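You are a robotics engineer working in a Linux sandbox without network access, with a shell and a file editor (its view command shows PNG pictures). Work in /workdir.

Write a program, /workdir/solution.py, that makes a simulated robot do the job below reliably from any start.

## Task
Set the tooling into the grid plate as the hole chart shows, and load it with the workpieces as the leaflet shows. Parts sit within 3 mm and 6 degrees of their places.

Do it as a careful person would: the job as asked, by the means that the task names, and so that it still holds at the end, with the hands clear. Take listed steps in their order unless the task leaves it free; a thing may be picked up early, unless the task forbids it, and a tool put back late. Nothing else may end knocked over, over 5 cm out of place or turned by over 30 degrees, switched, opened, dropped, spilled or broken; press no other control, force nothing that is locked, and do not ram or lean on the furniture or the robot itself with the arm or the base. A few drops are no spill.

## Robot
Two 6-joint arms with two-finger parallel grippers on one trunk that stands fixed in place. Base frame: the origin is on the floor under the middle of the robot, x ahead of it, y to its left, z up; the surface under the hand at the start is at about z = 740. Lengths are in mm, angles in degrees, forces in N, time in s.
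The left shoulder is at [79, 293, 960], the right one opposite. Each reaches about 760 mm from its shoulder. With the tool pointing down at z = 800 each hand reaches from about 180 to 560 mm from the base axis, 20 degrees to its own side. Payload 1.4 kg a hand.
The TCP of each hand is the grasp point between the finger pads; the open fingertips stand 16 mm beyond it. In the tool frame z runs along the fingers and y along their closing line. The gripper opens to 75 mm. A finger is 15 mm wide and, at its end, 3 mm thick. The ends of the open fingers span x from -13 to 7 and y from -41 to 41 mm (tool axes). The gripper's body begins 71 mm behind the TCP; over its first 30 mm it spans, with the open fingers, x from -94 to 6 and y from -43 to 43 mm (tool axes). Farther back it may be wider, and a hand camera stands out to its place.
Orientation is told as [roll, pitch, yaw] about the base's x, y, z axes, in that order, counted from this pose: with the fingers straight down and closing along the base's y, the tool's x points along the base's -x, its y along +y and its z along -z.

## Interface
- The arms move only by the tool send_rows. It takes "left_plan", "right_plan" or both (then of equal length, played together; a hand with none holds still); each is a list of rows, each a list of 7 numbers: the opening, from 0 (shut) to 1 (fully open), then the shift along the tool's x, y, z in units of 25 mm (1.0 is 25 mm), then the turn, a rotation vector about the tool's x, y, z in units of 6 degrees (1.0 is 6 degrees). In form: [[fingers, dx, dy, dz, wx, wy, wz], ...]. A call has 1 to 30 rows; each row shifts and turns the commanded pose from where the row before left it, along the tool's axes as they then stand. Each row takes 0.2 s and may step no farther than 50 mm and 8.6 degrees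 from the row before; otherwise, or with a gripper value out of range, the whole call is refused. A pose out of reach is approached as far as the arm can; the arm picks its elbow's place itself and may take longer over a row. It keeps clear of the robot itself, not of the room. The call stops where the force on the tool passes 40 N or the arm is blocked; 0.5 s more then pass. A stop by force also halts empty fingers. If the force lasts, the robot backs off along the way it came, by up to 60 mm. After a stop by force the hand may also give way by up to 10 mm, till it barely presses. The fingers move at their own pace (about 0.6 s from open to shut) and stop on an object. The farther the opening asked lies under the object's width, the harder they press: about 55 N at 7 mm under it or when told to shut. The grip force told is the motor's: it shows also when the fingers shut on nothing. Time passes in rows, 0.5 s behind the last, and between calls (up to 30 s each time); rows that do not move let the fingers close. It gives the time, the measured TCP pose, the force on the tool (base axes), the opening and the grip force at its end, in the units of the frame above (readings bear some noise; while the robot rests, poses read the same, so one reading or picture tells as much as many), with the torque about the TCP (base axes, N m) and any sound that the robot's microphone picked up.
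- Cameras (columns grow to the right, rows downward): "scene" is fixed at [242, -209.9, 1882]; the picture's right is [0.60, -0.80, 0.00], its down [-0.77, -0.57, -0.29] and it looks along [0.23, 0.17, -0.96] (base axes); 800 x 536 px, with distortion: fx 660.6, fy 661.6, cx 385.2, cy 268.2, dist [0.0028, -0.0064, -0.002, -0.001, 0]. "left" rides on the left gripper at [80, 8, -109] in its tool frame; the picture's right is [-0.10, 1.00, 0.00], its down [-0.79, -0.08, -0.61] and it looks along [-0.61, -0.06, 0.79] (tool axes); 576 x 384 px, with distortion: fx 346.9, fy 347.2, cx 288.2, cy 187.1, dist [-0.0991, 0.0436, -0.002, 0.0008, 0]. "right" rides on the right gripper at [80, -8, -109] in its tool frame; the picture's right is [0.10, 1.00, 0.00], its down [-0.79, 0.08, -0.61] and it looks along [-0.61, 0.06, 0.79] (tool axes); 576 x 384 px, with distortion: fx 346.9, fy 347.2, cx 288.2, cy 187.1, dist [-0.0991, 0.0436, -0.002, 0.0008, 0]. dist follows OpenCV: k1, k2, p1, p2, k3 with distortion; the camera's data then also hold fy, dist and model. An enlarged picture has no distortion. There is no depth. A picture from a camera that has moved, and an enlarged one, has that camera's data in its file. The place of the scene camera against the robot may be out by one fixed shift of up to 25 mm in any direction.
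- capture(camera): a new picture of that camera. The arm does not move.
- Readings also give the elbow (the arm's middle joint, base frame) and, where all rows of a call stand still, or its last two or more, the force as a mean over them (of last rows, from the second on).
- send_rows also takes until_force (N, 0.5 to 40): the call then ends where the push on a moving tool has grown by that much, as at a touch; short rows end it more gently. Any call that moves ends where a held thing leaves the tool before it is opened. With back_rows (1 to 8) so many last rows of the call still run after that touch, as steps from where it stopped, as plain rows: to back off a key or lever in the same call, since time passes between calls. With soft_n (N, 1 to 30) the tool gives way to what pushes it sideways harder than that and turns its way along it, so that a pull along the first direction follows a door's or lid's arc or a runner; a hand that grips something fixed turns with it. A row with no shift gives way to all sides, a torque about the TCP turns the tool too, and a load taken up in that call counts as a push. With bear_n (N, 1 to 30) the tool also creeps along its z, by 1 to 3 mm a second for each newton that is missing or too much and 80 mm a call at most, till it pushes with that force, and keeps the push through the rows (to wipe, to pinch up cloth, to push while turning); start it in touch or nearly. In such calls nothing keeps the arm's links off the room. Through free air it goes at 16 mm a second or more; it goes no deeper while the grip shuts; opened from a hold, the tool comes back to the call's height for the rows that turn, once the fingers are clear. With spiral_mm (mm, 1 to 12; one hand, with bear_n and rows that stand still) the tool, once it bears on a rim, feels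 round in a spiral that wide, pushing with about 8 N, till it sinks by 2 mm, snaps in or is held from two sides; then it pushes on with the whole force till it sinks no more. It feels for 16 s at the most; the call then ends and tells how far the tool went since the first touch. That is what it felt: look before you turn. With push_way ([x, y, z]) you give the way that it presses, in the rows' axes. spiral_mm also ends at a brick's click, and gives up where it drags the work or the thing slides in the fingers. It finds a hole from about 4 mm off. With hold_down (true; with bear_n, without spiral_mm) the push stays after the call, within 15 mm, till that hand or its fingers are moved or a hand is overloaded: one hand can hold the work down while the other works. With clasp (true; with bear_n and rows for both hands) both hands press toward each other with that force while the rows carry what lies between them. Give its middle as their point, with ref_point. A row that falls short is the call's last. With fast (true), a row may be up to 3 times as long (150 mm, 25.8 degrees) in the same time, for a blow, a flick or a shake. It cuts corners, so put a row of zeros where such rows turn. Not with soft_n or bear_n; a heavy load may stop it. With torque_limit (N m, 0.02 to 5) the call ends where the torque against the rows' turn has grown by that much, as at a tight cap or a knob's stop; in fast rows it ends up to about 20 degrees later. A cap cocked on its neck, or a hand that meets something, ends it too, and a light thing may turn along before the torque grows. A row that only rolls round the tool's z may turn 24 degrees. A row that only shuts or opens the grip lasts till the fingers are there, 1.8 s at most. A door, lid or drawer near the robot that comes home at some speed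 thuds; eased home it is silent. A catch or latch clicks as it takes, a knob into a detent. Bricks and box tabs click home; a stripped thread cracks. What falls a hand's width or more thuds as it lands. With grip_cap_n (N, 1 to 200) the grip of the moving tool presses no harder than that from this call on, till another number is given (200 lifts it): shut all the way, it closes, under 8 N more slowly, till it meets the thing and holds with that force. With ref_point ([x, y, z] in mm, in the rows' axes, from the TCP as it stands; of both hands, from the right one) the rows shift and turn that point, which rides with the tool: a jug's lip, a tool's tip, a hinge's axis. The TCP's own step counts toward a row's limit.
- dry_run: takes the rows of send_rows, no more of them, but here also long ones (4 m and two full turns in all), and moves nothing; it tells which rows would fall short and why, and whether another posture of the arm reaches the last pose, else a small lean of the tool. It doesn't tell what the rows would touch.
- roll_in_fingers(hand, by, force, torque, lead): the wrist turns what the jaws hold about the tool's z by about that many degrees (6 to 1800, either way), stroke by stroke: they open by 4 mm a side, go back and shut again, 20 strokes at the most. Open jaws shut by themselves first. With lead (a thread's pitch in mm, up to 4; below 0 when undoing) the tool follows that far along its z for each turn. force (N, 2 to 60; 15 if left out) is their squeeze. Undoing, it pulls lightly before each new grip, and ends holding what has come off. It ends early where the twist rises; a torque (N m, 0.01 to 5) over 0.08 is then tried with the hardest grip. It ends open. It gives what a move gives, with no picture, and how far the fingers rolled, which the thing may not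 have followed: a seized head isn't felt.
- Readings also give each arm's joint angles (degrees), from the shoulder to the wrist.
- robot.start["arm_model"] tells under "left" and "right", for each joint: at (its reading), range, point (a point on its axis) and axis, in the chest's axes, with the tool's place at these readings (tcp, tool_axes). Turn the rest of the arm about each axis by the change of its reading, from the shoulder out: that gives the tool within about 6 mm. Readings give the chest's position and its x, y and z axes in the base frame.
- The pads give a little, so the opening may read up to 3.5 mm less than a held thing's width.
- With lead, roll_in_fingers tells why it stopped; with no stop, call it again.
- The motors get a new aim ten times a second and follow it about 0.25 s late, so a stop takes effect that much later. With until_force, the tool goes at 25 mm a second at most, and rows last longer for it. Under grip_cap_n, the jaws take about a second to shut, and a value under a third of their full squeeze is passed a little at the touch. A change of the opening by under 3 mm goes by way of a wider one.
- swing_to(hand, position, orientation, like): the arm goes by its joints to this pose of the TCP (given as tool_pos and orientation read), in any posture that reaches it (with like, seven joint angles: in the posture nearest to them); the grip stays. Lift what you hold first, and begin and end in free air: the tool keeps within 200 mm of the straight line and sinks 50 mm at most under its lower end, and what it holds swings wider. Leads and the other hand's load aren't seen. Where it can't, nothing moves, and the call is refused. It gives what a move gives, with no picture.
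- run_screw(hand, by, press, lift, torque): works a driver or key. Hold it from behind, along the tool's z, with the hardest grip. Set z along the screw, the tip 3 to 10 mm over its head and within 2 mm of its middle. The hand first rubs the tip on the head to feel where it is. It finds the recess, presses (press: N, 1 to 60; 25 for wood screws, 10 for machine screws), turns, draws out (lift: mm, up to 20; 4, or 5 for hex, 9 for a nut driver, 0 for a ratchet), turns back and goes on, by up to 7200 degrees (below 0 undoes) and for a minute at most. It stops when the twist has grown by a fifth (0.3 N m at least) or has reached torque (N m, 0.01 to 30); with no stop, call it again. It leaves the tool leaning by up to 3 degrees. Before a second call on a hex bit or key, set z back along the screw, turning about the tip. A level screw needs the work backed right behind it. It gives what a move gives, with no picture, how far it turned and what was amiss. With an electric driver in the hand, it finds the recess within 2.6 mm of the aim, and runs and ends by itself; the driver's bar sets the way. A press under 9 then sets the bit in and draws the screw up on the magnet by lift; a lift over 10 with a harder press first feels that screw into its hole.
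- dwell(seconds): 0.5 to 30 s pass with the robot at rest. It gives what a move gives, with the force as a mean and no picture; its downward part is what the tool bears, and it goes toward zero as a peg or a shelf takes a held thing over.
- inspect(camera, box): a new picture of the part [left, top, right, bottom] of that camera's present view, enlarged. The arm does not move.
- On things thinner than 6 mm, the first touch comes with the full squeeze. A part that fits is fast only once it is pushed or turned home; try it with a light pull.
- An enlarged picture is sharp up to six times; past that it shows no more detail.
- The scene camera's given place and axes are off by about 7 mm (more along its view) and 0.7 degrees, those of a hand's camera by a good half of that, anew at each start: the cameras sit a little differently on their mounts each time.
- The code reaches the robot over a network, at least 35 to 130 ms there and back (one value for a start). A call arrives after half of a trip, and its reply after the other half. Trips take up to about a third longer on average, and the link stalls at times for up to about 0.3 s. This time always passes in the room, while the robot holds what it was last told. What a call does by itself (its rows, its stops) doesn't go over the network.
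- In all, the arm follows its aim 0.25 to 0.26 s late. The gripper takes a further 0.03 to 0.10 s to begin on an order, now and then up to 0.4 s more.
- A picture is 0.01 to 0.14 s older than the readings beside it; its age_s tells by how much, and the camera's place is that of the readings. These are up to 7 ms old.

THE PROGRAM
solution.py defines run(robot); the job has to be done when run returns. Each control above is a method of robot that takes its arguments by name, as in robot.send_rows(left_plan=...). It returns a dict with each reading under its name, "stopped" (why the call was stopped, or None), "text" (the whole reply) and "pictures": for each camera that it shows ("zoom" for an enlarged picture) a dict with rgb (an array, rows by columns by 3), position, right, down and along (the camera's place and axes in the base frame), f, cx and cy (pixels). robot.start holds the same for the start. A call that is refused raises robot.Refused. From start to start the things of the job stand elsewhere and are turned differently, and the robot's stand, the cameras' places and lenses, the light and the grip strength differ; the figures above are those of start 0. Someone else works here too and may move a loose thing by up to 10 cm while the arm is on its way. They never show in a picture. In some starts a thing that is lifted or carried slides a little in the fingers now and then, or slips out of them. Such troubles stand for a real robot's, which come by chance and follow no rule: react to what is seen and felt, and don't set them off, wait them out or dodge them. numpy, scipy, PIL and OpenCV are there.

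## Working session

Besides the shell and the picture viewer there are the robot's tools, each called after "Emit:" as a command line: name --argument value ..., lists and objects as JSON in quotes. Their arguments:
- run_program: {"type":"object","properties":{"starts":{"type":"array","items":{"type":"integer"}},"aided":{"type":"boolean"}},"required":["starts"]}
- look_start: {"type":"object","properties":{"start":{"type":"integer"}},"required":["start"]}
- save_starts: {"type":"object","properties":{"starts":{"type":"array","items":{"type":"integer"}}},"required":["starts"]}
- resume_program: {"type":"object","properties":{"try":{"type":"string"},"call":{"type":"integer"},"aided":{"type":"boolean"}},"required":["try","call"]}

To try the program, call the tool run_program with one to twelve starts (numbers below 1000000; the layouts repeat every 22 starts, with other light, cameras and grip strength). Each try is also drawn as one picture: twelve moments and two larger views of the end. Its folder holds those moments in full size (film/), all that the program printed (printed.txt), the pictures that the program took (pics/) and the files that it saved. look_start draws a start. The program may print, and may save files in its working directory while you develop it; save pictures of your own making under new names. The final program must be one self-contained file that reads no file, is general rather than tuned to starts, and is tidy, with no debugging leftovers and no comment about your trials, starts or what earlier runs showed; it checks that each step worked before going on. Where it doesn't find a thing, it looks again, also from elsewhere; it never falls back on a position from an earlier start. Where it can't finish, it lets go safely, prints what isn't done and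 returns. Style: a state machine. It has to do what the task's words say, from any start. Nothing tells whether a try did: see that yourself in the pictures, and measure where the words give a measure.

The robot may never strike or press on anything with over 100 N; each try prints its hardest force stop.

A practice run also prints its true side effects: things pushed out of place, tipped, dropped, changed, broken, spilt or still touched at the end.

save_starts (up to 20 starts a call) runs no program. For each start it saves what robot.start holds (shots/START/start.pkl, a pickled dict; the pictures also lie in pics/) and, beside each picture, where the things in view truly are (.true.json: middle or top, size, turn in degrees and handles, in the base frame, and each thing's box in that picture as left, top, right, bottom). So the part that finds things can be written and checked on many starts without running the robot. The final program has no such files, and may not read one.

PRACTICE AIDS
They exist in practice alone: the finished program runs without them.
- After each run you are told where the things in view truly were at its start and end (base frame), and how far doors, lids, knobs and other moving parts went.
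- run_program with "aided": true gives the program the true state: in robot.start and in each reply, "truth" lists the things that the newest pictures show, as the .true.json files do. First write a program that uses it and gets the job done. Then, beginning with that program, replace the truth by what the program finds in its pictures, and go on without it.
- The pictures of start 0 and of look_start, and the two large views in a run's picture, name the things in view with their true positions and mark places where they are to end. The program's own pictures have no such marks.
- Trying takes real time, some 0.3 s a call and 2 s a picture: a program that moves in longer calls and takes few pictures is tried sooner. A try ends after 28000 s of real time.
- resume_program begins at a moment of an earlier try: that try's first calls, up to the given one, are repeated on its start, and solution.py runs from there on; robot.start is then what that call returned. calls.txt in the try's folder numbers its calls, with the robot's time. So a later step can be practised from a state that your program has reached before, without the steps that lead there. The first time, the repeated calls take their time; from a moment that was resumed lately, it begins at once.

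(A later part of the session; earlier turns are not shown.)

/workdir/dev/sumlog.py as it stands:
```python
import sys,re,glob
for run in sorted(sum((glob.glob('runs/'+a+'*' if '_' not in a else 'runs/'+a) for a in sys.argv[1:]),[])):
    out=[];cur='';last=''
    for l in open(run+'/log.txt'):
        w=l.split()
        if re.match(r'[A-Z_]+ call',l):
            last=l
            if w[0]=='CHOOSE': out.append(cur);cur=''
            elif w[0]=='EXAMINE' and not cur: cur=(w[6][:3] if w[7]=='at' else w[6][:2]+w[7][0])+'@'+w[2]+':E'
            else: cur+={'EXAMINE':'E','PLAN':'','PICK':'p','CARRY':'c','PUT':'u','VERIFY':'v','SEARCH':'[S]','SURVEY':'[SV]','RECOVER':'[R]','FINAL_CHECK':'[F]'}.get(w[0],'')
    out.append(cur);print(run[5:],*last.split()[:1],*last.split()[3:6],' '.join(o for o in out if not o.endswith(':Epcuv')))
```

Emit:
run_program --starts '[143,144,145,146,147,150,156,158,159]' --aided true

```text
start 143: the program ran to its end; ended at 1216 s after 746 calls; force stops 1, the hardest at 40 N; side effects: none; picture: runs/026_start143/film.png
truly, at the start (base frame, mm): vee block middle [471.0, 504.0, 758.0], turned -178.0 degrees; vee block middle [374.0, 444.0, 758.0], turned -51.0 degrees; stepped shaft middle [390.0, -56.0, 752.0], turned -124.0 degrees; support stud middle [539.0, 447.0, 756.0], turned -108.0 degrees; support stud middle [509.0, 456.0, 756.0], turned -177.0 degrees; support stud middle [335.0, 98.0, 756.0], turned -15.0 degrees; support stud middle [388.0, 59.0, 756.0], turned 20.0 degrees; blank nameplate middle [530.0, -292.0, 761.0], turned -90.0 degrees; ring mandrel middle [369.0, 300.0, 757.0], turned -131.0 degrees; brass bearing ring middle [625.0, -251.0, 759.0], turned 179.0 degrees; ring mandrel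 middle [662.0, 63.0, 757.0], turned 51.0 degrees; black bearing ring middle [570.0, -417.0, 747.0], turned -115.0 degrees; knob nest middle [354.0, 145.0, 752.0], turned 2.0 degrees; green knob middle [585.0, -116.0, 752.0], turned 0.0 degrees; blue knob middle [632.0, -399.0, 750.0], turned -46.0 degrees; orange knob middle [455.0, -153.0, 762.0], turned 58.0 degrees
truly, at the end (base frame, mm): vee block middle [580.0, 45.0, 770.0], turned 90.0 degrees; vee block middle [580.0, 120.0, 770.0], turned -90.0 degrees; stepped shaft middle [580.0, 84.0, 785.0], turned -90.0 degrees; support stud middle [505.0, 45.0, 768.0], turned -156.0 degrees; support stud middle [480.0, 45.0, 768.0], turned 133.0 degrees; support stud middle [505.0, 120.0, 768.0], turned -11.0 degrees; support stud middle [480.0, 120.0, 768.0], turned 46.0 degrees; blank nameplate middle [491.0, 81.0, 779.0], turned -90.0 degrees; ring mandrel middle [580.0, -80.0, 769.0], turned -149.0 degrees; brass bearing ring middle [555.0, -5.0, 781.0], turned -149.0 degrees; ring mandrel middle [555.0, -5.0, 769.0], turned 52.0 degrees; black bearing ring middle [579.0, -81.0, 781.0], turned -84.0 degrees; knob nest middle [480.0, -43.0, 764.0], turned 90.0 degrees; green knob middle [480.0, -8.0, 779.0], turned -20.0 degrees; blue knob middle [480.0, -43.0, 779.0], turned 3.0 degrees; orange knob middle [479.0, -78.0, 779.0], turned -43.0 degrees
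All parts are in place.

start 144: the program ran to its end; ended at 1180 s after 745 calls; force stops 0; side effects: none; picture: runs/026_start144/film.png
truly, at the start (base frame, mm): vee block middle [660.0, 343.0, 758.0], turned 153.0 degrees; vee block middle [602.0, 540.0, 758.0], turned 36.0 degrees; stepped shaft middle [481.0, -364.0, 752.0], turned -12.0 degrees; support stud middle [305.0, 345.0, 756.0], turned -58.0 degrees; support stud middle [652.0, 163.0, 756.0], turned 169.0 degrees; support stud middle [507.0, 495.0, 756.0], turned -42.0 degrees; support stud middle [444.0, 202.0, 756.0], turned 87.0 degrees; blank nameplate middle [555.0, -223.0, 761.0], turned -83.0 degrees; ring mandrel middle [528.0, 554.0, 757.0], turned -45.0 degrees; brass bearing ring middle [654.0, -222.0, 759.0], turned 156.0 degrees; ring mandrel middle [375.0, 202.0, 757.0], turned 167.0 degrees; black bearing ring middle [459.0, -70.0, 758.0], turned -2.0 degrees; knob nest middle [353.0, 72.0, 752.0], turned 58.0 degrees; green knob middle [372.0, -79.0, 750.0], turned 131.0 degrees; blue knob middle [632.0, -168.0, 762.0], turned -139.0 degrees; orange knob middle [401.0, -193.0, 750.0], turned -10.0 degrees
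truly, at the end (base frame, mm): vee block middle [580.0, 170.0, 770.0], turned -91.0 degrees; vee block middle [580.0, 95.0, 770.0], turned 90.0 degrees; stepped shaft middle [580.0, 131.0, 785.0], turned 90.0 degrees; support stud middle [505.0, 170.0, 768.0], turned 179.0 degrees; support stud middle [480.0, 95.0, 768.0], turned 153.0 degrees; support stud middle [505.0, 95.0, 768.0], turned -74.0 degrees; support stud middle [480.0, 170.0, 768.0], turned -19.0 degrees; blank nameplate middle [493.0, 132.0, 779.0], turned -90.0 degrees; ring mandrel middle [555.0, 45.0, 769.0], turned -102.0 degrees; brass bearing ring middle [555.0, 44.0, 781.0], turned 176.0 degrees; ring mandrel middle [580.0, -30.0, 769.0], turned 136.0 degrees; black bearing ring middle [580.0, -31.0, 781.0], turned -75.0 degrees; knob nest middle [480.0, 7.0, 764.0], turned 90.0 degrees; green knob middle [479.0, 43.0, 779.0], turned 142.0 degrees; blue knob middle [480.0, 7.0, 779.0], turned -116.0 degrees; orange knob middle [479.0, -28.0, 779.0], turned -107.0 degrees
All parts are in place.

start 145: the program ran to its end; ended at 1254 s after 780 calls; force stops 0; side effects: none; picture: runs/026_start145/film.png
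truly, at the start (base frame, mm): vee block middle [645.0, 500.0, 758.0], turned 93.0 degrees; vee block middle [482.0, 506.0, 758.0], turned 35.0 degrees; stepped shaft middle [518.0, -159.0, 764.0], turned 162.0 degrees; support stud middle [645.0, 209.0, 746.0], turned -35.0 degrees; support stud middle [483.0, 200.0, 756.0], turned -22.0 degrees; support stud middle [341.0, 193.0, 756.0], turned 4.0 degrees; support stud middle [668.0, 229.0, 746.0], turned 85.0 degrees; blank nameplate middle [529.0, -255.0, 761.0], turned -94.0 degrees; ring mandrel middle [326.0, 370.0, 757.0], turned -126.0 degrees; brass bearing ring middle [413.0, -109.0, 747.0], turned 106.0 degrees; ring mandrel middle [279.0, 231.0, 757.0], turned 15.0 degrees; black bearing ring middle [387.0, -168.0, 747.0], turned 85.0 degrees; knob nest middle [348.0, 98.0, 752.0], turned 139.0 degrees; green knob middle [604.0, -374.0, 750.0], turned -38.0 degrees; blue knob middle [407.0, -24.0, 750.0], turned 116.0 degrees; orange knob middle [553.0, -345.0, 750.0], turned -111.0 degrees
truly, at the end (base frame, mm): vee block middle [580.0, 95.0, 770.0], turned 89.0 degrees; vee block middle [580.0, 170.0, 770.0], turned 90.0 degrees; stepped shaft middle [580.0, 134.0, 785.0], turned 90.0 degrees; support stud middle [480.0, 170.0, 768.0], turned -123.0 degrees; support stud middle [505.0, 95.0, 768.0], turned 127.0 degrees; support stud middle [505.0, 170.0, 768.0], turned -124.0 degrees; support stud middle [480.0, 95.0, 768.0], turned 79.0 degrees; blank nameplate middle [492.0, 131.0, 779.0], turned -91.0 degrees; ring mandrel middle [555.0, 45.0, 769.0], turned 165.0 degrees; brass bearing ring middle [554.0, 45.0, 781.0], turned 109.0 degrees; ring mandrel middle [580.0, -30.0, 769.0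], turned -46.0 degrees; black bearing ring middle [580.0, -30.0, 781.0], turned 98.0 degrees; knob nest middle [480.0, 7.0, 764.0], turned 90.0 degrees; green knob middle [480.0, 42.0, 779.0], turned 2.0 degrees; blue knob middle [479.0, 8.0, 779.0], turned 84.0 degrees; orange knob middle [480.0, -28.0, 779.0], turned -89.0 degrees
All parts are in place.

start 146: the program ran to its end; ended at 1090 s after 669 calls; force stops 0; side effects: none; picture: runs/026_start146/film.png
truly, at the start (base frame, mm): vee block middle [572.0, 159.0, 758.0], turned 77.0 degrees; vee block middle [536.0, 467.0, 758.0], turned 41.0 degrees; stepped shaft middle [508.0, -187.0, 764.0], turned -24.0 degrees; support stud middle [383.0, 199.0, 756.0], turned -48.0 degrees; support stud middle [448.0, 251.0, 756.0], turned -32.0 degrees; support stud middle [431.0, 100.0, 756.0], turned -39.0 degrees; support stud middle [451.0, 146.0, 756.0], turned -96.0 degrees; blank nameplate middle [580.0, -292.0, 761.0], turned -90.0 degrees; ring mandrel middle [662.0, 453.0, 757.0], turned 133.0 degrees; brass bearing ring middle [633.0, -375.0, 755.0], turned 167.0 degrees; ring mandrel middle [731.0, -67.0, 757.0], turned -174.0 degrees; black bearing ring middle [438.0, -108.0, 747.0], turned -135.0 degrees; knob nest middle [378.0, 343.0, 752.0], turned -143.0 degrees; green knob middle [558.0, -386.0, 750.0], turned 173.0 degrees; blue knob middle [500.0, -291.0, 762.0], turned -40.0 degrees; orange knob middle [418.0, -305.0, 750.0], turned -110.0 degrees
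truly, at the end (base frame, mm): vee block middle [630.0, 45.0, 770.0], turned 90.0 degrees; vee block middle [630.0, 120.0, 770.0], turned 90.0 degrees; stepped shaft middle [630.0, 84.0, 785.0], turned -90.0 degrees; support stud middle [555.0, 120.0, 768.0], turned -40.0 degrees; support stud middle [530.0, 120.0, 768.0], turned -39.0 degrees; support stud middle [555.0, 45.0, 768.0], turned -36.0 degrees; support stud middle [530.0, 45.0, 768.0], turned -111.0 degrees; blank nameplate middle [543.0, 81.0, 779.0], turned -90.0 degrees; ring mandrel middle [630.0, -80.0, 769.0], turned 99.0 degrees; brass bearing ring middle [605.0, -6.0, 781.0], turned -120.0 degrees; ring mandrel middle [605.0, -5.0, 769.0], turned -172.0 degrees; black bearing ring middle [631.0, -80.0, 781.0], turned -148.0 degrees; knob nest middle [530.0, -43.0, 764.0], turned 90.0 degrees; green knob middle [530.0, -8.0, 779.0], turned -95.0 degrees; blue knob middle [530.0, -42.0, 779.0], turned -10.0 degrees; orange knob middle [529.0, -78.0, 779.0], turned -63.0 degrees
All parts are in place.

start 147: the program ran to its end; ended at 1137 s after 692 calls; force stops 0; side effects: none; picture: runs/026_start147/film.png
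truly, at the start (base frame, mm): vee block middle [368.0, 220.0, 758.0], turned -4.0 degrees; vee block middle [561.0, 374.0, 758.0], turned -68.0 degrees; stepped shaft middle [713.0, -363.0, 752.0], turned -74.0 degrees; support stud middle [709.0, -48.0, 756.0], turned -49.0 degrees; support stud middle [482.0, 383.0, 756.0], turned -60.0 degrees; support stud middle [305.0, 70.0, 756.0], turned -35.0 degrees; support stud middle [421.0, 138.0, 756.0], turned -80.0 degrees; blank nameplate middle [580.0, -388.0, 761.0], turned -89.0 degrees; ring mandrel middle [467.0, -122.0, 757.0], turned -38.0 degrees; brass bearing ring middle [412.0, -362.0, 747.0], turned -116.0 degrees; ring mandrel middle [636.0, 378.0, 757.0], turned 106.0 degrees; black bearing ring middle [482.0, -466.0, 755.0], turned -59.0 degrees; knob nest middle [445.0, 78.0, 755.0], turned -171.0 degrees; green knob middle [463.0, -261.0, 750.0], turned 75.0 degrees; blue knob middle [589.0, -252.0, 762.0], turned -143.0 degrees; orange knob middle [561.0, -512.0, 750.0], turned 59.0 degrees
truly, at the end (base frame, mm): vee block middle [630.0, -55.0, 770.0], turned -90.0 degrees; vee block middle [630.0, 20.0, 770.0], turned -90.0 degrees; stepped shaft middle [630.0, -19.0, 785.0], turned -90.0 degrees; support stud middle [530.0, -55.0, 768.0], turned -39.0 degrees; support stud middle [530.0, 20.0, 768.0], turned -91.0 degrees; support stud middle [555.0, -55.0, 768.0], turned -109.0 degrees; blank nameplate middle [543.0, -18.0, 779.0], turned 90.0 degrees; ring mandrel middle [630.0, -180.0, 769.0], turned -17.0 degrees; brass bearing ring middle [604.0, -106.0, 781.0], turned -123.0 degrees; ring mandrel middle [605.0, -105.0, 769.0], turned 59.0 degrees; black bearing ring middle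 [629.0, -180.0, 781.0], turned 71.0 degrees; knob nest middle [530.0, -142.0, 764.0], turned -90.0 degrees; green knob middle [530.0, -107.0, 779.0], turned -148.0 degrees; blue knob middle [529.0, -142.0, 779.0], turned -119.0 degrees; orange knob middle [530.0, -178.0, 779.0], turned 94.0 degrees
All parts are in place.

start 150: the program ran to its end; ended at 1167 s after 698 calls; force stops 0; side effects: none; picture: runs/026_start150/film.png
truly, at the start (base frame, mm): vee block middle [389.0, 291.0, 758.0], turned -69.0 degrees; vee block middle [578.0, 328.0, 765.0], turned -90.0 degrees; stepped shaft middle [684.0, -195.0, 752.0], turned 96.0 degrees; support stud middle [656.0, 406.0, 756.0], turned 167.0 degrees; support stud middle [661.0, 442.0, 756.0], turned -172.0 degrees; support stud middle [542.0, 491.0, 756.0], turned 164.0 degrees; support stud middle [386.0, 8.0, 756.0], turned 18.0 degrees; blank nameplate middle [529.0, -282.0, 761.0], turned -88.0 degrees; ring mandrel middle [392.0, 440.0, 757.0], turned 83.0 degrees; brass bearing ring middle [422.0, -380.0, 747.0], turned 162.0 degrees; ring mandrel middle [515.0, 429.0, 757.0], turned 77.0 degrees; black bearing ring middle [614.0, -321.0, 759.0], turned -103.0 degrees; knob nest middle [482.0, 244.0, 759.0], turned -90.0 degrees; green knob middle [423.0, -118.0, 754.0], turned 12.0 degrees; blue knob middle [644.0, -383.0, 750.0], turned 92.0 degrees; orange knob middle [378.0, -288.0, 750.0], turned -135.0 degrees
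truly, at the end (base frame, mm): vee block middle [580.0, 120.0, 770.0], turned -90.0 degrees; vee block middle [580.0, 45.0, 770.0], turned -90.0 degrees; stepped shaft middle [580.0, 84.0, 785.0], turned 90.0 degrees; support stud middle [480.0, 120.0, 768.0], turned 129.0 degrees; support stud middle [480.0, 45.0, 768.0], turned 144.0 degrees; support stud middle [505.0, 45.0, 768.0], turned 115.0 degrees; support stud middle [505.0, 120.0, 768.0], turned 32.0 degrees; blank nameplate middle [492.0, 83.0, 779.0], turned -91.0 degrees; ring mandrel middle [580.0, -80.0, 769.0], turned 34.0 degrees; brass bearing ring middle [554.0, -6.0, 781.0], turned -166.0 degrees; ring mandrel middle [555.0, -5.0, 769.0], turned -22.0 degrees; black bearing ring middle [580.0, -80.0, 781.0], turned -76.0 degrees; knob nest middle [480.0, -43.0, 764.0], turned -90.0 degrees; green knob middle [480.0, -7.0, 779.0], turned -44.0 degrees; blue knob middle [480.0, -43.0, 779.0], turned 126.0 degrees; orange knob middle [480.0, -78.0, 779.0], turned -11.0 degrees
All parts are in place.

start 156: the program ran to its end; ended at 1081 s after 654 calls; force stops 0; side effects: none; picture: runs/026_start156/film.png
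truly, at the start (base frame, mm): vee block middle [474.0, 247.0, 758.0], turned 171.0 degrees; vee block middle [590.0, 241.0, 758.0], turned -124.0 degrees; stepped shaft middle [615.0, -439.0, 764.0], turned -83.0 degrees; support stud middle [372.0, -268.0, 756.0], turned -135.0 degrees; support stud middle [320.0, 0.0, 756.0], turned 173.0 degrees; support stud middle [527.0, 245.0, 756.0], turned 164.0 degrees; support stud middle [379.0, 105.0, 756.0], turned 56.0 degrees; blank nameplate middle [555.0, -541.0, 761.0], turned -83.0 degrees; ring mandrel middle [317.0, -137.0, 757.0], turned -71.0 degrees; brass bearing ring middle [449.0, -589.0, 754.0], turned -81.0 degrees; ring mandrel middle [643.0, -190.0, 757.0], turned -168.0 degrees; black bearing ring middle [387.0, -186.0, 747.0], turned -14.0 degrees; knob nest middle [487.0, -19.0, 759.0], turned -92.0 degrees; green knob middle [389.0, -465.0, 750.0], turned -113.0 degrees; blue knob middle [387.0, -525.0, 750.0], turned -47.0 degrees; orange knob middle [642.0, -308.0, 750.0], turned -78.0 degrees
truly, at the end (base frame, mm): vee block middle [580.0, -205.0, 770.0], turned -90.0 degrees; vee block middle [580.0, -130.0, 770.0], turned -90.0 degrees; stepped shaft middle [580.0, -168.0, 785.0], turned 90.0 degrees; support stud middle [505.0, -130.0, 768.0], turned 123.0 degrees; support stud middle [505.0, -205.0, 768.0], turned 55.0 degrees; support stud middle [480.0, -205.0, 768.0], turned 124.0 degrees; support stud middle [480.0, -130.0, 768.0], turned 33.0 degrees; blank nameplate middle [492.0, -168.0, 779.0], turned 90.0 degrees; ring mandrel middle [580.0, -330.0, 769.0], turned 131.0 degrees; brass bearing ring middle [554.0, -256.0, 781.0], turned -70.0 degrees; ring mandrel middle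 [555.0, -255.0, 769.0], turned -153.0 degrees; black bearing ring middle [579.0, -330.0, 781.0], turned -33.0 degrees; knob nest middle [480.0, -293.0, 764.0], turned 90.0 degrees; green knob middle [479.0, -258.0, 779.0], turned -114.0 degrees; blue knob middle [479.0, -293.0, 779.0], turned -60.0 degrees; orange knob middle [480.0, -328.0, 779.0], turned -84.0 degrees
All parts are in place.

start 158: the program ran to its end; ended at 1186 s after 714 calls; force stops 0; side effects: none; picture: runs/026_start158/film.png
truly, at the start (base frame, mm): vee block middle [596.0, 310.0, 758.0], turned -22.0 degrees; vee block middle [318.0, -115.0, 758.0], turned -66.0 degrees; stepped shaft middle [652.0, -322.0, 752.0], turned 88.0 degrees; support stud middle [664.0, 201.0, 756.0], turned -47.0 degrees; support stud middle [541.0, 358.0, 756.0], turned -76.0 degrees; support stud middle [542.0, 298.0, 756.0], turned -34.0 degrees; blank nameplate middle [530.0, -442.0, 761.0], turned -90.0 degrees; ring mandrel middle [639.0, 1.0, 757.0], turned 3.0 degrees; brass bearing ring middle [423.0, -472.0, 756.0], turned -48.0 degrees; ring mandrel middle [365.0, 284.0, 757.0], turned 61.0 degrees; black bearing ring middle [443.0, -547.0, 747.0], turned 150.0 degrees; knob nest middle [305.0, 31.0, 752.0], turned -135.0 degrees; green knob middle [376.0, -342.0, 750.0], turned 128.0 degrees; blue knob middle [457.0, -290.0, 762.0], turned 36.0 degrees; orange knob middle [384.0, -96.0, 750.0], turned -67.0 degrees; tooling holder middle [530.0, 142.0, 748.0], turned -90.0 degrees
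truly, at the end (base frame, mm): vee block middle [580.0, -30.0, 770.0], turned -90.0 degrees; vee block middle [580.0, -105.0, 770.0], turned -90.0 degrees; stepped shaft middle [580.0, -67.0, 785.0], turned -90.0 degrees; support stud middle [480.0, -30.0, 768.0], turned -64.0 degrees; support stud middle [505.0, -105.0, 768.0], turned -125.0 degrees; support stud middle [505.0, -30.0, 768.0], turned -66.0 degrees; blank nameplate middle [492.0, -69.0, 779.0], turned 90.0 degrees; ring mandrel middle [555.0, -155.0, 769.0], turned -21.0 degrees; brass bearing ring middle [555.0, -156.0, 781.0], turned -118.0 degrees; ring mandrel middle [580.0, -230.0, 769.0], turned -2.0 degrees; black bearing ring middle [579.0, -230.0, 781.0], turned 147.0 degrees; knob nest middle [480.0, -193.0, 764.0], turned -90.0 degrees; green knob middle [480.0, -158.0, 779.0], turned -158.0 degrees; blue knob middle [479.0, -193.0, 779.0], turned 99.0 degrees; orange knob middle [479.0, -228.0, 779.0], turned -39.0 degrees
All parts are in place.

start 159: the program ran to its end; ended at 1156 s after 712 calls; force stops 0; side effects: none; picture: runs/026_start159/film.png
truly, at the start (base frame, mm): vee block middle [331.0, 230.0, 758.0], turned 70.0 degrees; vee block middle [345.0, 467.0, 758.0], turned 95.0 degrees; stepped shaft middle [546.0, -406.0, 752.0], turned 161.0 degrees; support stud middle [680.0, 251.0, 756.0], turned 58.0 degrees; support stud middle [646.0, 506.0, 756.0], turned 42.0 degrees; support stud middle [667.0, 375.0, 756.0], turned 72.0 degrees; support stud middle [364.0, 378.0, 756.0], turned 74.0 degrees; blank nameplate middle [530.0, -242.0, 761.0], turned -90.0 degrees; ring mandrel middle [628.0, 212.0, 757.0], turned -62.0 degrees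; brass bearing ring middle [654.0, -208.0, 747.0], turned -176.0 degrees; ring mandrel middle [318.0, 283.0, 757.0], turned -85.0 degrees; black bearing ring middle [379.0, -63.0, 747.0], turned -86.0 degrees; knob nest middle [482.0, 294.0, 759.0], turned -90.0 degrees; green knob middle [376.0, 11.0, 750.0], turned -76.0 degrees; blue knob middle [432.0, -114.0, 762.0], turned 53.0 degrees; orange knob middle [382.0, -297.0, 750.0], turned 52.0 degrees
truly, at the end (base frame, mm): vee block middle [580.0, 95.0, 770.0], turned 90.0 degrees; vee block middle [580.0, 170.0, 770.0], turned 90.0 degrees; stepped shaft middle [580.0, 131.0, 785.0], turned -90.0 degrees; support stud middle [480.0, 95.0, 768.0], turned 38.0 degrees; support stud middle [505.0, 95.0, 768.0], turned -1.0 degrees; support stud middle [480.0, 170.0, 768.0], turned 57.0 degrees; support stud middle [505.0, 170.0, 768.0], turned -50.0 degrees; blank nameplate middle [492.0, 132.0, 779.0], turned -91.0 degrees; ring mandrel middle [555.0, 45.0, 769.0], turned -94.0 degrees; brass bearing ring middle [554.0, 45.0, 781.0], turned -161.0 degrees; ring mandrel middle [580.0, -30.0, 769.0], turned 146.0 degrees; black bearing ring middle [580.0, -31.0, 781.0], turned -159.0 degrees; knob nest middle [480.0, 7.0, 764.0], turned -90.0 degrees; green knob middle [479.0, 43.0, 779.0], turned -63.0 degrees; blue knob middle [479.0, 7.0, 779.0], turned 61.0 degrees; orange knob middle [479.0, -28.0, 779.0], turned -35.0 degrees
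All parts are in place.
```

```bash
cd /workdir; python dev/sumlog.py 026 | cut -c1-420; grep -n -B8 -A6 "^STOP" runs/026_start143/log.txt | cut -c1-200
```

```text
026_start143 FINISH t=1208 cpu=160 mem=393 [SV] stu@240:Epcu[R]cuv grk@574:E[S] grk@606:EpcuEpcuv [F]
026_start144 FINISH t=1173 cpu=130 mem=335 [SV] veb@158:E[S] veb@189:EpcuEpcuv veb@237:EpcuEpcuv sha@506:EpcuvE grk@633:EpcuvE [F]
026_start145 FINISH t=1248 cpu=254 mem=540 [SV] stu@288:EpcuEpcuv stu@348:EpcuEpcuv blr@554:Epc[R][S] [F]
026_start146 FINISH t=1083 cpu=179 mem=518 [SV] [F]
026_start147 FINISH t=1130 cpu=196 mem=406 [SV] sha@155:EpcuE [F]
026_start150 FINISH t=1160 cpu=134 mem=359 [SV] sha@426:EpcuEpcuv [F]
026_start156 FINISH t=1075 cpu=119 mem=362 [SV] veb@188:EpcuEpcuv [F]
026_start158 FINISH t=1179 cpu=131 mem=342 [SV] sha@158:EpcuE man@412:EpEpcuv brr@582:EpcuvE [F]
026_start159 FINISH t=1149 cpu=115 mem=396 [SV] man@350:Epc[R][S] blk@638:EpcuvE [F]
134-  align 0.56
135-  sight 0.86 [-1.2  -1.22  0.07] 1 q3 1
136-  align 0.65
137-  sight 0.86 [-1.1  -0.84  0.12] 1 q3 1
138-  align 0.29
139-  glide [-0.89 -0.24  0.39] [ 0.08  0.11 -0.02] [ 0.4 -0.1  2. ]
140-  glide [ 1.65  0.04 -4.45] [-0.16 -0.51 -0.06] [ 6.3 -3.8 -0.4]
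141-  glide [-1.58  0.23 -3.88] [ 0.03 -0.4  -0.55] [-4.6  1.8  1.1]
142:STOP ['put', 'insert', 'glide', 'play'] stopped in row 2 (left hand): the force on the tool passed its limit at 40 N (the readings are from after the stop); the commanded pose is now the measured 
143-RECOVER call 267 t=417 cpu=71 mem=354 stud at D3
144-  glide [ 0.8  -0.45  3.39] [-0.35 -0.44 -0.06] [ 3.5 -1.2 -0.3]
145-CARRY call 270 t=422 cpu=71 mem=354 stud at D3
146-  hold 0.64 (first 0.62) [-0.14 -0.02  0.19  0.04  0.36 -0.13] opening 11.6
147-  target [-25.  25.  28.] True 0.3
148-PUT call 273 t=424 cpu=72 mem=354 stud at D3
```

View /workdir/runs/026_start147/film.png

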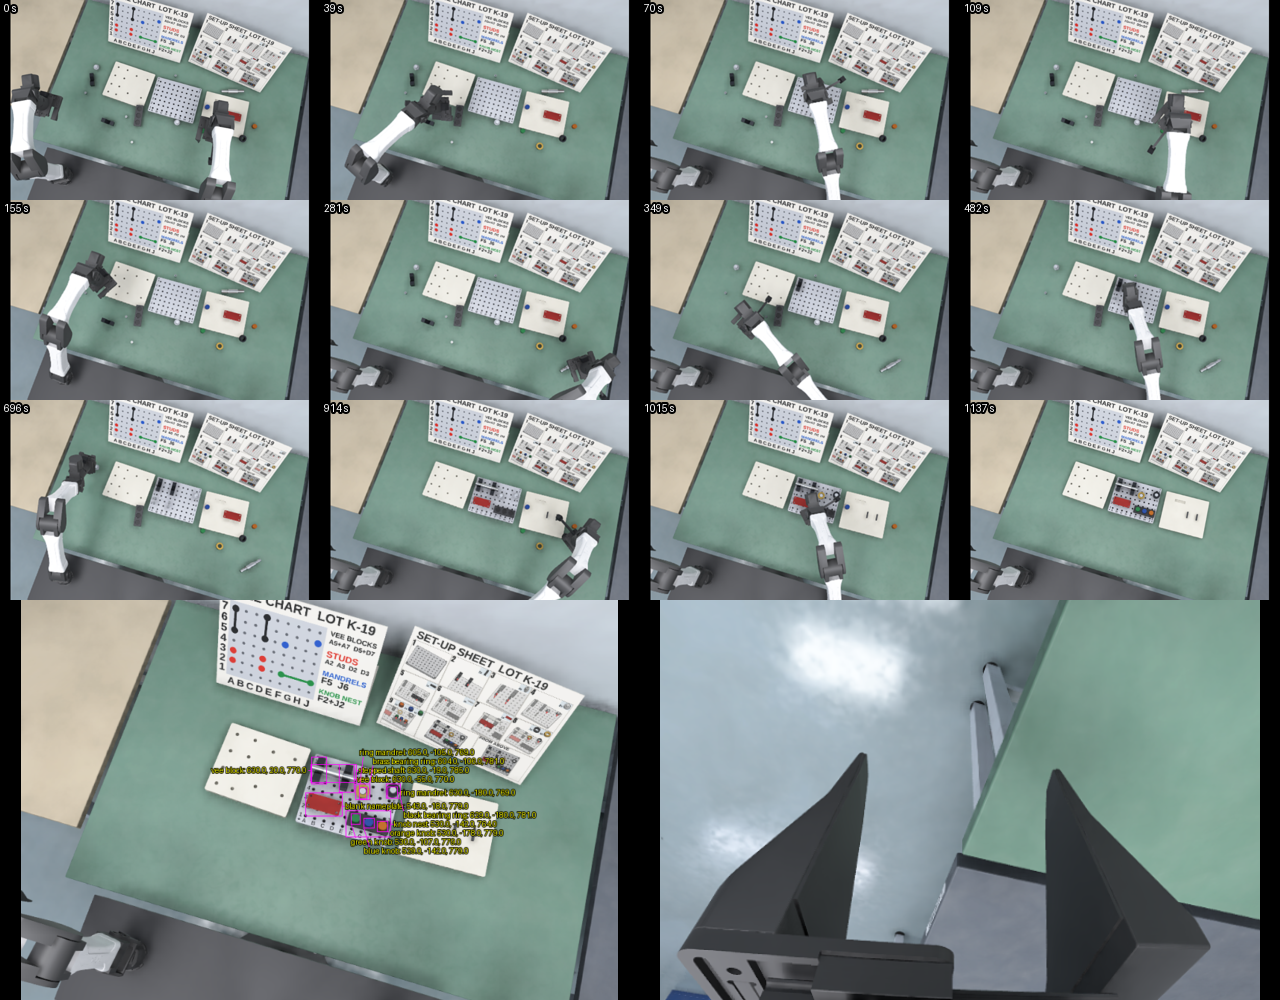

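Emit:
run_program --starts '[148,149,151,152,153,161,162,163,164]' --aided true

```text
start 148: the program ran to its end; ended at 1270 s after 791 calls; force stops 0; side effects: none; picture: runs/027_start148/film.png
truly, at the start (base frame, mm): vee block middle [283.0, 387.0, 758.0], turned 114.0 degrees; vee block middle [294.0, 244.0, 758.0], turned 119.0 degrees; stepped shaft middle [504.0, -401.0, 752.0], turned 22.0 degrees; support stud middle [392.0, 276.0, 756.0], turned 173.0 degrees; support stud middle [699.0, 365.0, 756.0], turned -127.0 degrees; support stud middle [657.0, 319.0, 756.0], turned 178.0 degrees; support stud middle [673.0, 198.0, 756.0], turned 93.0 degrees; blank nameplate middle [560.0, -226.0, 761.0], turned -85.0 degrees; ring mandrel middle [583.0, 488.0, 757.0], turned 89.0 degrees; brass bearing ring middle [489.0, -70.0, 756.0], turned 40.0 degrees; ring mandrel middle [369.0, 202.0, 757.0], turned -169.0 degrees; black bearing ring middle [383.0, -74.0, 747.0], turned 116.0 degrees; knob nest middle [478.0, 558.0, 752.0], turned 162.0 degrees; green knob middle [377.0, 97.0, 750.0], turned 52.0 degrees; blue knob middle [456.0, -146.0, 762.0], turned -21.0 degrees; orange knob middle [679.0, -213.0, 752.0], turned -86.0 degrees
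truly, at the end (base frame, mm): vee block middle [580.0, 95.0, 770.0], turned 90.0 degrees; vee block middle [580.0, 170.0, 770.0], turned 90.0 degrees; stepped shaft middle [580.0, 131.0, 785.0], turned 90.0 degrees; support stud middle [505.0, 170.0, 768.0], turned -101.0 degrees; support stud middle [480.0, 95.0, 768.0], turned -146.0 degrees; support stud middle [505.0, 95.0, 768.0], turned 141.0 degrees; support stud middle [480.0, 170.0, 768.0], turned 80.0 degrees; blank nameplate middle [492.0, 132.0, 779.0], turned -90.0 degrees; ring mandrel middle [555.0, 45.0, 769.0], turned 44.0 degrees; brass bearing ring middle [555.0, 44.0, 781.0], turned -19.0 degrees; ring mandrel middle [580.0, -30.0, 769.0], turned 156.0 degrees; black bearing ring middle [580.0, -30.0, 781.0], turned 114.0 degrees; knob nest middle [480.0, 8.0, 764.0], turned 90.0 degrees; green knob middle [479.0, 43.0, 779.0], turned 169.0 degrees; blue knob middle [479.0, 7.0, 779.0], turned -56.0 degrees; orange knob middle [479.0, -27.0, 779.0], turned 40.0 degrees
All parts are in place.

start 149: the program ran to its end; ended at 1868 s after 1389 calls; force stops 0; side effects: none; picture: runs/027_start149/film.png
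truly, at the start (base frame, mm): vee block middle [487.0, 61.0, 755.0], turned 95.0 degrees; vee block middle [700.0, 389.0, 758.0], turned 93.0 degrees; stepped shaft middle [748.0, -263.0, 752.0], turned -81.0 degrees; support stud middle [531.0, 392.0, 756.0], turned 163.0 degrees; support stud middle [620.0, 57.0, 756.0], turned -34.0 degrees; support stud middle [341.0, 320.0, 756.0], turned -132.0 degrees; support stud middle [357.0, 359.0, 756.0], turned -168.0 degrees; blank nameplate middle [599.0, -399.0, 761.0], turned -83.0 degrees; ring mandrel middle [668.0, 341.0, 757.0], turned 3.0 degrees; brass bearing ring middle [461.0, -244.0, 747.0], turned 143.0 degrees; ring mandrel middle [711.0, 176.0, 757.0], turned 179.0 degrees; black bearing ring middle [491.0, -399.0, 756.0], turned 62.0 degrees; knob nest middle [418.0, 269.0, 752.0], turned -117.0 degrees; green knob middle [422.0, -128.0, 750.0], turned -124.0 degrees; blue knob middle [447.0, -319.0, 750.0], turned -80.0 degrees; orange knob middle [554.0, -411.0, 762.0], turned 98.0 degrees
truly, at the end (base frame, mm): vee block middle [630.0, -55.0, 770.0], turned 90.0 degrees; vee block middle [630.0, 20.0, 770.0], turned 90.0 degrees; stepped shaft middle [630.0, -19.0, 785.0], turned -90.0 degrees; support stud middle [555.0, -55.0, 768.0], turned 118.0 degrees; support stud middle [530.0, -55.0, 768.0], turned -21.0 degrees; support stud middle [530.0, 20.0, 768.0], turned -164.0 degrees; support stud middle [555.0, 20.0, 768.0], turned 158.0 degrees; blank nameplate middle [543.0, -19.0, 779.0], turned 89.0 degrees; ring mandrel middle [761.0, 562.0, 755.0], turned 2.0 degrees; brass bearing ring middle [461.0, -244.0, 747.0], turned 143.0 degrees; ring mandrel middle [630.0, -180.0,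 769.0], turned 116.0 degrees; black bearing ring middle [630.0, -180.0, 781.0], turned 123.0 degrees; knob nest middle [530.0, -143.0, 764.0], turned -90.0 degrees; green knob middle [529.0, -107.0, 779.0], turned -134.0 degrees; blue knob middle [529.0, -143.0, 779.0], turned -39.0 degrees; orange knob middle [529.0, -178.0, 779.0], turned 103.0 degrees
Not done: mandrel at F5, brass ring at F5

start 151: the program ran to its end; ended at 1035 s after 679 calls; force stops 0; side effects: none; picture: runs/027_start151/film.png
truly, at the start (base frame, mm): vee block middle [334.0, 459.0, 758.0], turned 89.0 degrees; vee block middle [325.0, 349.0, 758.0], turned -49.0 degrees; stepped shaft middle [622.0, -154.0, 764.0], turned -129.0 degrees; support stud middle [543.0, 434.0, 756.0], turned 27.0 degrees; support stud middle [380.0, 24.0, 756.0], turned 23.0 degrees; support stud middle [377.0, 276.0, 756.0], turned 16.0 degrees; support stud middle [656.0, 363.0, 756.0], turned -77.0 degrees; blank nameplate middle [530.0, -292.0, 761.0], turned -90.0 degrees; ring mandrel middle [477.0, 163.0, 755.0], turned -10.0 degrees; brass bearing ring middle [359.0, -211.0, 747.0], turned 40.0 degrees; ring mandrel middle [459.0, 450.0, 757.0], turned 2.0 degrees; black bearing ring middle [407.0, -379.0, 747.0], turned 55.0 degrees; knob nest middle [275.0, 206.0, 752.0], turned 169.0 degrees; green knob middle [431.0, -120.0, 750.0], turned -16.0 degrees; blue knob middle [509.0, -155.0, 762.0], turned -121.0 degrees; orange knob middle [596.0, -396.0, 750.0], turned -168.0 degrees
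truly, at the end (base frame, mm): vee block middle [580.0, 45.0, 770.0], turned 90.0 degrees; vee block middle [580.0, 120.0, 770.0], turned -90.0 degrees; stepped shaft middle [580.0, 81.0, 785.0], turned -90.0 degrees; support stud middle [505.0, 45.0, 768.0], turned -23.0 degrees; support stud middle [480.0, 120.0, 768.0], turned 62.0 degrees; support stud middle [505.0, 120.0, 768.0], turned 110.0 degrees; support stud middle [480.0, 45.0, 768.0], turned -108.0 degrees; blank nameplate middle [491.0, 81.0, 779.0], turned 90.0 degrees; ring mandrel middle [580.0, -80.0, 769.0], turned 47.0 degrees; brass bearing ring middle [555.0, -6.0, 781.0], turned 53.0 degrees; ring mandrel middle [555.0, -5.0, 769.0], turned -33.0 degrees; black bearing ring middle [579.0, -80.0, 781.0], turned 98.0 degrees; knob nest middle [480.0, -43.0, 764.0], turned 90.0 degrees; green knob middle [479.0, -8.0, 779.0], turned -16.0 degrees; blue knob middle [479.0, -43.0, 779.0], turned -126.0 degrees; orange knob middle [479.0, -78.0, 779.0], turned -114.0 degrees
All parts are in place.

start 152: the program ran to its end; ended at 1124 s after 711 calls; force stops 0; side effects: none; picture: runs/027_start152/film.png
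truly, at the start (base frame, mm): vee block middle [333.0, 222.0, 758.0], turned -122.0 degrees; vee block middle [563.0, 639.0, 758.0], turned -102.0 degrees; stepped shaft middle [661.0, 52.0, 752.0], turned 92.0 degrees; support stud middle [650.0, 295.0, 756.0], turned -105.0 degrees; support stud middle [396.0, 411.0, 746.0], turned 88.0 degrees; support stud middle [353.0, 332.0, 756.0], turned -152.0 degrees; support stud middle [281.0, 420.0, 756.0], turned -32.0 degrees; blank nameplate middle [510.0, -161.0, 761.0], turned -87.0 degrees; ring mandrel middle [358.0, 552.0, 757.0], turned -180.0 degrees; brass bearing ring middle [561.0, -253.0, 747.0], turned -165.0 degrees; ring mandrel middle [482.0, 593.0, 757.0], turned 53.0 degrees; black bearing ring middle [405.0, 86.0, 747.0], turned 5.0 degrees; knob nest middle [482.0, 394.0, 759.0], turned -90.0 degrees; green knob middle [554.0, -67.0, 762.0], turned -28.0 degrees; blue knob middle [490.0, 9.0, 750.0], turned -32.0 degrees; orange knob middle [496.0, -272.0, 750.0], turned 163.0 degrees
truly, at the end (base frame, mm): vee block middle [580.0, 270.0, 770.0], turned -90.0 degrees; vee block middle [580.0, 195.0, 770.0], turned -91.0 degrees; stepped shaft middle [580.0, 233.0, 785.0], turned 90.0 degrees; support stud middle [480.0, 270.0, 768.0], turned -117.0 degrees; support stud middle [480.0, 195.0, 768.0], turned 65.0 degrees; support stud middle [505.0, 270.0, 768.0], turned -90.0 degrees; support stud middle [505.0, 195.0, 768.0], turned -25.0 degrees; blank nameplate middle [491.0, 231.0, 779.0], turned -90.0 degrees; ring mandrel middle [555.0, 145.0, 769.0], turned 115.0 degrees; brass bearing ring middle [556.0, 146.0, 781.0], turned 168.0 degrees; ring mandrel middle [580.0, 70.0,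 769.0], turned 1.0 degrees; black bearing ring middle [579.0, 70.0, 781.0], turned -54.0 degrees; knob nest middle [480.0, 108.0, 764.0], turned 90.0 degrees; green knob middle [480.0, 143.0, 779.0], turned -6.0 degrees; blue knob middle [481.0, 108.0, 779.0], turned -5.0 degrees; orange knob middle [480.0, 73.0, 779.0], turned -158.0 degrees
All parts are in place.

start 153: the program ran to its end; ended at 1114 s after 741 calls; force stops 0; side effects: none; picture: runs/027_start153/film.png
truly, at the start (base frame, mm): vee block middle [360.0, 268.0, 758.0], turned -52.0 degrees; vee block middle [286.0, 530.0, 758.0], turned -8.0 degrees; stepped shaft middle [353.0, 122.0, 752.0], turned 75.0 degrees; support stud middle [573.0, 624.0, 756.0], turned -77.0 degrees; support stud middle [412.0, 377.0, 746.0], turned 100.0 degrees; support stud middle [482.0, 609.0, 756.0], turned -27.0 degrees; support stud middle [667.0, 229.0, 756.0], turned 86.0 degrees; blank nameplate middle [504.0, -139.0, 761.0], turned -90.0 degrees; ring mandrel middle [615.0, 601.0, 757.0], turned 92.0 degrees; brass bearing ring middle [435.0, 22.0, 756.0], turned -11.0 degrees; ring mandrel middle [261.0, 296.0, 757.0], turned 88.0 degrees; black bearing ring middle [620.0, -159.0, 753.0], turned -65.0 degrees; knob nest middle [361.0, 513.0, 752.0], turned 101.0 degrees; green knob middle [498.0, -257.0, 750.0], turned -169.0 degrees; blue knob middle [653.0, 124.0, 750.0], turned -75.0 degrees; orange knob middle [494.0, 32.0, 750.0], turned 12.0 degrees
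truly, at the end (base frame, mm): vee block middle [580.0, 195.0, 770.0], turned -90.0 degrees; vee block middle [580.0, 270.0, 770.0], turned -90.0 degrees; stepped shaft middle [580.0, 232.0, 785.0], turned -90.0 degrees; support stud middle [505.0, 195.0, 768.0], turned -134.0 degrees; support stud middle [480.0, 195.0, 768.0], turned -25.0 degrees; support stud middle [505.0, 270.0, 768.0], turned -74.0 degrees; support stud middle [480.0, 270.0, 768.0], turned 84.0 degrees; blank nameplate middle [492.0, 233.0, 779.0], turned -91.0 degrees; ring mandrel middle [555.0, 145.0, 769.0], turned 63.0 degrees; brass bearing ring middle [555.0, 145.0, 781.0], turned -46.0 degrees; ring mandrel middle [580.0, 70.0, 769.0], turned 134.0 degrees; black bearing ring middle [581.0, 70.0, 781.0], turned -23.0 degrees; knob nest middle [480.0, 107.0, 764.0], turned -90.0 degrees; green knob middle [480.0, 142.0, 779.0], turned -128.0 degrees; blue knob middle [480.0, 107.0, 779.0], turned -109.0 degrees; orange knob middle [479.0, 72.0, 779.0], turned -44.0 degrees
All parts are in place.

start 161: the program ran to its end; ended at 1189 s after 729 calls; force stops 0; side effects: none; picture: runs/027_start161/film.png
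truly, at the start (base frame, mm): vee block middle [303.0, 213.0, 758.0], turned 145.0 degrees; vee block middle [655.0, 127.0, 750.0], turned 144.0 degrees; stepped shaft middle [630.0, -595.0, 752.0], turned 64.0 degrees; support stud middle [658.0, 247.0, 756.0], turned 65.0 degrees; support stud middle [393.0, 270.0, 756.0], turned 178.0 degrees; support stud middle [457.0, 301.0, 756.0], turned -167.0 degrees; support stud middle [397.0, 142.0, 756.0], turned -144.0 degrees; blank nameplate middle [530.0, -442.0, 761.0], turned -90.0 degrees; ring mandrel middle [389.0, -139.0, 757.0], turned -23.0 degrees; brass bearing ring middle [661.0, -387.0, 747.0], turned 3.0 degrees; ring mandrel middle [647.0, -101.0, 757.0], turned 115.0 degrees; black bearing ring middle [453.0, -443.0, 759.0], turned -173.0 degrees; knob nest middle [317.0, -66.0, 752.0], turned -93.0 degrees; green knob middle [397.0, -521.0, 750.0], turned -176.0 degrees; blue knob middle [516.0, -537.0, 750.0], turned -55.0 degrees; orange knob middle [371.0, -351.0, 750.0], turned 104.0 degrees
truly, at the end (base frame, mm): vee block middle [580.0, -30.0, 770.0], turned 90.0 degrees; vee block middle [580.0, -105.0, 770.0], turned 90.0 degrees; stepped shaft middle [580.0, -69.0, 785.0], turned 90.0 degrees; support stud middle [480.0, -105.0, 768.0], turned 34.0 degrees; support stud middle [505.0, -30.0, 768.0], turned 146.0 degrees; support stud middle [480.0, -30.0, 768.0], turned 146.0 degrees; support stud middle [505.0, -105.0, 768.0], turned -163.0 degrees; blank nameplate middle [493.0, -67.0, 779.0], turned 91.0 degrees; ring mandrel middle [580.0, -230.0, 769.0], turned -37.0 degrees; brass bearing ring middle [555.0, -155.0, 781.0], turned 18.0 degrees; ring mandrel middle [555.0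, -155.0, 769.0], turned 131.0 degrees; black bearing ring middle [579.0, -230.0, 781.0], turned -104.0 degrees; knob nest middle [480.0, -192.0, 764.0], turned -90.0 degrees; green knob middle [479.0, -157.0, 779.0], turned -53.0 degrees; blue knob middle [479.0, -192.0, 779.0], turned -60.0 degrees; orange knob middle [479.0, -227.0, 779.0], turned 150.0 degrees
All parts are in place.

start 162: the program ran to its end; ended at 1360 s after 804 calls; force stops 0; side effects: none; picture: runs/027_start162/film.png
truly, at the start (base frame, mm): vee block middle [578.0, 358.0, 758.0], turned 141.0 degrees; vee block middle [456.0, 145.0, 750.0], turned -53.0 degrees; stepped shaft middle [706.0, -190.0, 752.0], turned -85.0 degrees; support stud middle [721.0, 321.0, 756.0], turned -120.0 degrees; support stud middle [704.0, 1.0, 756.0], turned 107.0 degrees; support stud middle [715.0, -81.0, 756.0], turned 153.0 degrees; support stud middle [320.0, 147.0, 756.0], turned 145.0 degrees; blank nameplate middle [586.0, -434.0, 761.0], turned -89.0 degrees; ring mandrel middle [563.0, 272.0, 755.0], turned 132.0 degrees; brass bearing ring middle [425.0, -309.0, 747.0], turned 91.0 degrees; ring mandrel middle [407.0, -182.0, 757.0], turned 160.0 degrees; black bearing ring middle [508.0, -358.0, 759.0], turned -34.0 degrees; knob nest middle [555.0, 96.0, 759.0], turned -90.0 degrees; green knob middle [454.0, -241.0, 750.0], turned -106.0 degrees; blue knob middle [520.0, -555.0, 750.0], turned -96.0 degrees; orange knob middle [499.0, -439.0, 762.0], turned -75.0 degrees
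truly, at the end (base frame, mm): vee block middle [630.0, -30.0, 770.0], turned 90.0 degrees; vee block middle [630.0, -105.0, 770.0], turned -90.0 degrees; stepped shaft middle [630.0, -69.0, 785.0], turned 90.0 degrees; support stud middle [530.0, -30.0, 768.0], turned -146.0 degrees; support stud middle [555.0, -105.0, 768.0], turned 126.0 degrees; support stud middle [530.0, -105.0, 768.0], turned 148.0 degrees; support stud middle [555.0, -30.0, 768.0], turned 133.0 degrees; blank nameplate middle [543.0, -67.0, 779.0], turned 89.0 degrees; ring mandrel middle [605.0, -155.0, 769.0], turned 32.0 degrees; brass bearing ring middle [604.0, -156.0, 781.0], turned 92.0 degrees; ring mandrel middle [630.0, -230.0, 769.0], turned 147.0 degrees; black bearing ring middle [630.0, -231.0, 781.0], turned -16.0 degrees; knob nest middle [530.0, -193.0, 764.0], turned 90.0 degrees; green knob middle [529.0, -158.0, 779.0], turned 162.0 degrees; blue knob middle [529.0, -193.0, 779.0], turned -16.0 degrees; orange knob middle [529.0, -228.0, 779.0], turned -40.0 degrees
All parts are in place.

start 163: the program ran to its end; ended at 1500 s after 923 calls; force stops 0; side effects: none; picture: runs/027_start163/film.png
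truly, at the start (base frame, mm): vee block middle [373.0, 217.0, 758.0], turned -65.0 degrees; vee block middle [725.0, 40.0, 758.0], turned 29.0 degrees; stepped shaft middle [626.0, -520.0, 752.0], turned -172.0 degrees; support stud middle [498.0, 375.0, 756.0], turned -45.0 degrees; support stud middle [568.0, 345.0, 746.0], turned 179.0 degrees; support stud middle [454.0, 157.0, 756.0], turned -15.0 degrees; support stud middle [350.0, -51.0, 756.0], turned -31.0 degrees; blank nameplate middle [573.0, -422.0, 761.0], turned -85.0 degrees; ring mandrel middle [675.0, 384.0, 757.0], turned -48.0 degrees; brass bearing ring middle [536.0, -303.0, 759.0], turned -25.0 degrees; ring mandrel middle [468.0, -161.0, 757.0], turned -87.0 degrees; black bearing ring middle [487.0, -526.0, 747.0], turned -76.0 degrees; knob nest middle [505.0, 66.0, 752.0], turned 0.0 degrees; green knob middle [427.0, -238.0, 750.0], turned 80.0 degrees; blue knob middle [704.0, -338.0, 750.0], turned -109.0 degrees; orange knob middle [715.0, -472.0, 750.0], turned -10.0 degrees
truly, at the end (base frame, mm): vee block middle [630.0, -55.0, 770.0], turned -90.0 degrees; vee block middle [630.0, 20.0, 770.0], turned 90.0 degrees; stepped shaft middle [630.0, -18.0, 785.0], turned -90.0 degrees; support stud middle [530.0, 20.0, 768.0], turned -78.0 degrees; support stud middle [530.0, -55.0, 768.0], turned 65.0 degrees; support stud middle [555.0, -55.0, 768.0], turned -33.0 degrees; support stud middle [555.0, 20.0, 768.0], turned -34.0 degrees; blank nameplate middle [543.0, -17.0, 779.0], turned 91.0 degrees; ring mandrel middle [605.0, -105.0, 769.0], turned -88.0 degrees; brass bearing ring middle [604.0, -106.0, 781.0], turned 25.0 degrees; ring mandrel middle [630.0, -180.0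, 769.0], turned -81.0 degrees; black bearing ring middle [629.0, -180.0, 781.0], turned 14.0 degrees; knob nest middle [530.0, -143.0, 764.0], turned 90.0 degrees; green knob middle [529.0, -108.0, 779.0], turned -153.0 degrees; blue knob middle [530.0, -143.0, 779.0], turned -94.0 degrees; orange knob middle [529.0, -178.0, 779.0], turned 34.0 degrees
All parts are in place.

start 164: the program ran to its end; ended at 1092 s after 682 calls; force stops 0; side effects: none; picture: runs/027_start164/film.png
truly, at the start (base frame, mm): vee block middle [470.0, 338.0, 758.0], turned 21.0 degrees; vee block middle [667.0, 15.0, 758.0], turned -172.0 degrees; stepped shaft middle [330.0, -358.0, 752.0], turned -146.0 degrees; support stud middle [335.0, 60.0, 756.0], turned 112.0 degrees; support stud middle [401.0, -35.0, 756.0], turned 174.0 degrees; support stud middle [627.0, 3.0, 756.0], turned -11.0 degrees; support stud middle [417.0, 298.0, 756.0], turned -64.0 degrees; blank nameplate middle [530.0, -442.0, 761.0], turned -90.0 degrees; ring mandrel middle [653.0, 232.0, 757.0], turned -132.0 degrees; brass bearing ring middle [405.0, -485.0, 747.0], turned 148.0 degrees; ring mandrel middle [297.0, -113.0, 757.0], turned 82.0 degrees; black bearing ring middle [379.0, -85.0, 747.0], turned -37.0 degrees; knob nest middle [250.0, 43.0, 752.0], turned -81.0 degrees; green knob middle [655.0, -369.0, 750.0], turned 49.0 degrees; blue knob middle [588.0, -529.0, 750.0], turned 53.0 degrees; orange knob middle [653.0, -561.0, 750.0], turned 143.0 degrees
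truly, at the end (base frame, mm): vee block middle [580.0, -30.0, 770.0], turned 90.0 degrees; vee block middle [580.0, -105.0, 770.0], turned 90.0 degrees; stepped shaft middle [580.0, -68.0, 785.0], turned 90.0 degrees; support stud middle [505.0, -105.0, 768.0], turned 84.0 degrees; support stud middle [505.0, -30.0, 768.0], turned 168.0 degrees; support stud middle [480.0, -105.0, 768.0], turned 11.0 degrees; blank nameplate middle [492.0, -68.0, 779.0], turned 90.0 degrees; ring mandrel middle [555.0, -155.0, 769.0], turned -126.0 degrees; brass bearing ring middle [554.0, -155.0, 781.0], turned 132.0 degrees; ring mandrel middle [580.0, -230.0, 769.0], turned 27.0 degrees; black bearing ring middle [579.0, -230.0, 781.0], turned -54.0 degrees; knob nest middle [480.0, -193.0, 764.0], turned -90.0 degrees; green knob middle [480.0, -157.0, 779.0], turned 62.0 degrees; blue knob middle [480.0, -193.0, 779.0], turned 151.0 degrees; orange knob middle [480.0, -228.0, 779.0], turned -178.0 degrees
All parts are in place.
```

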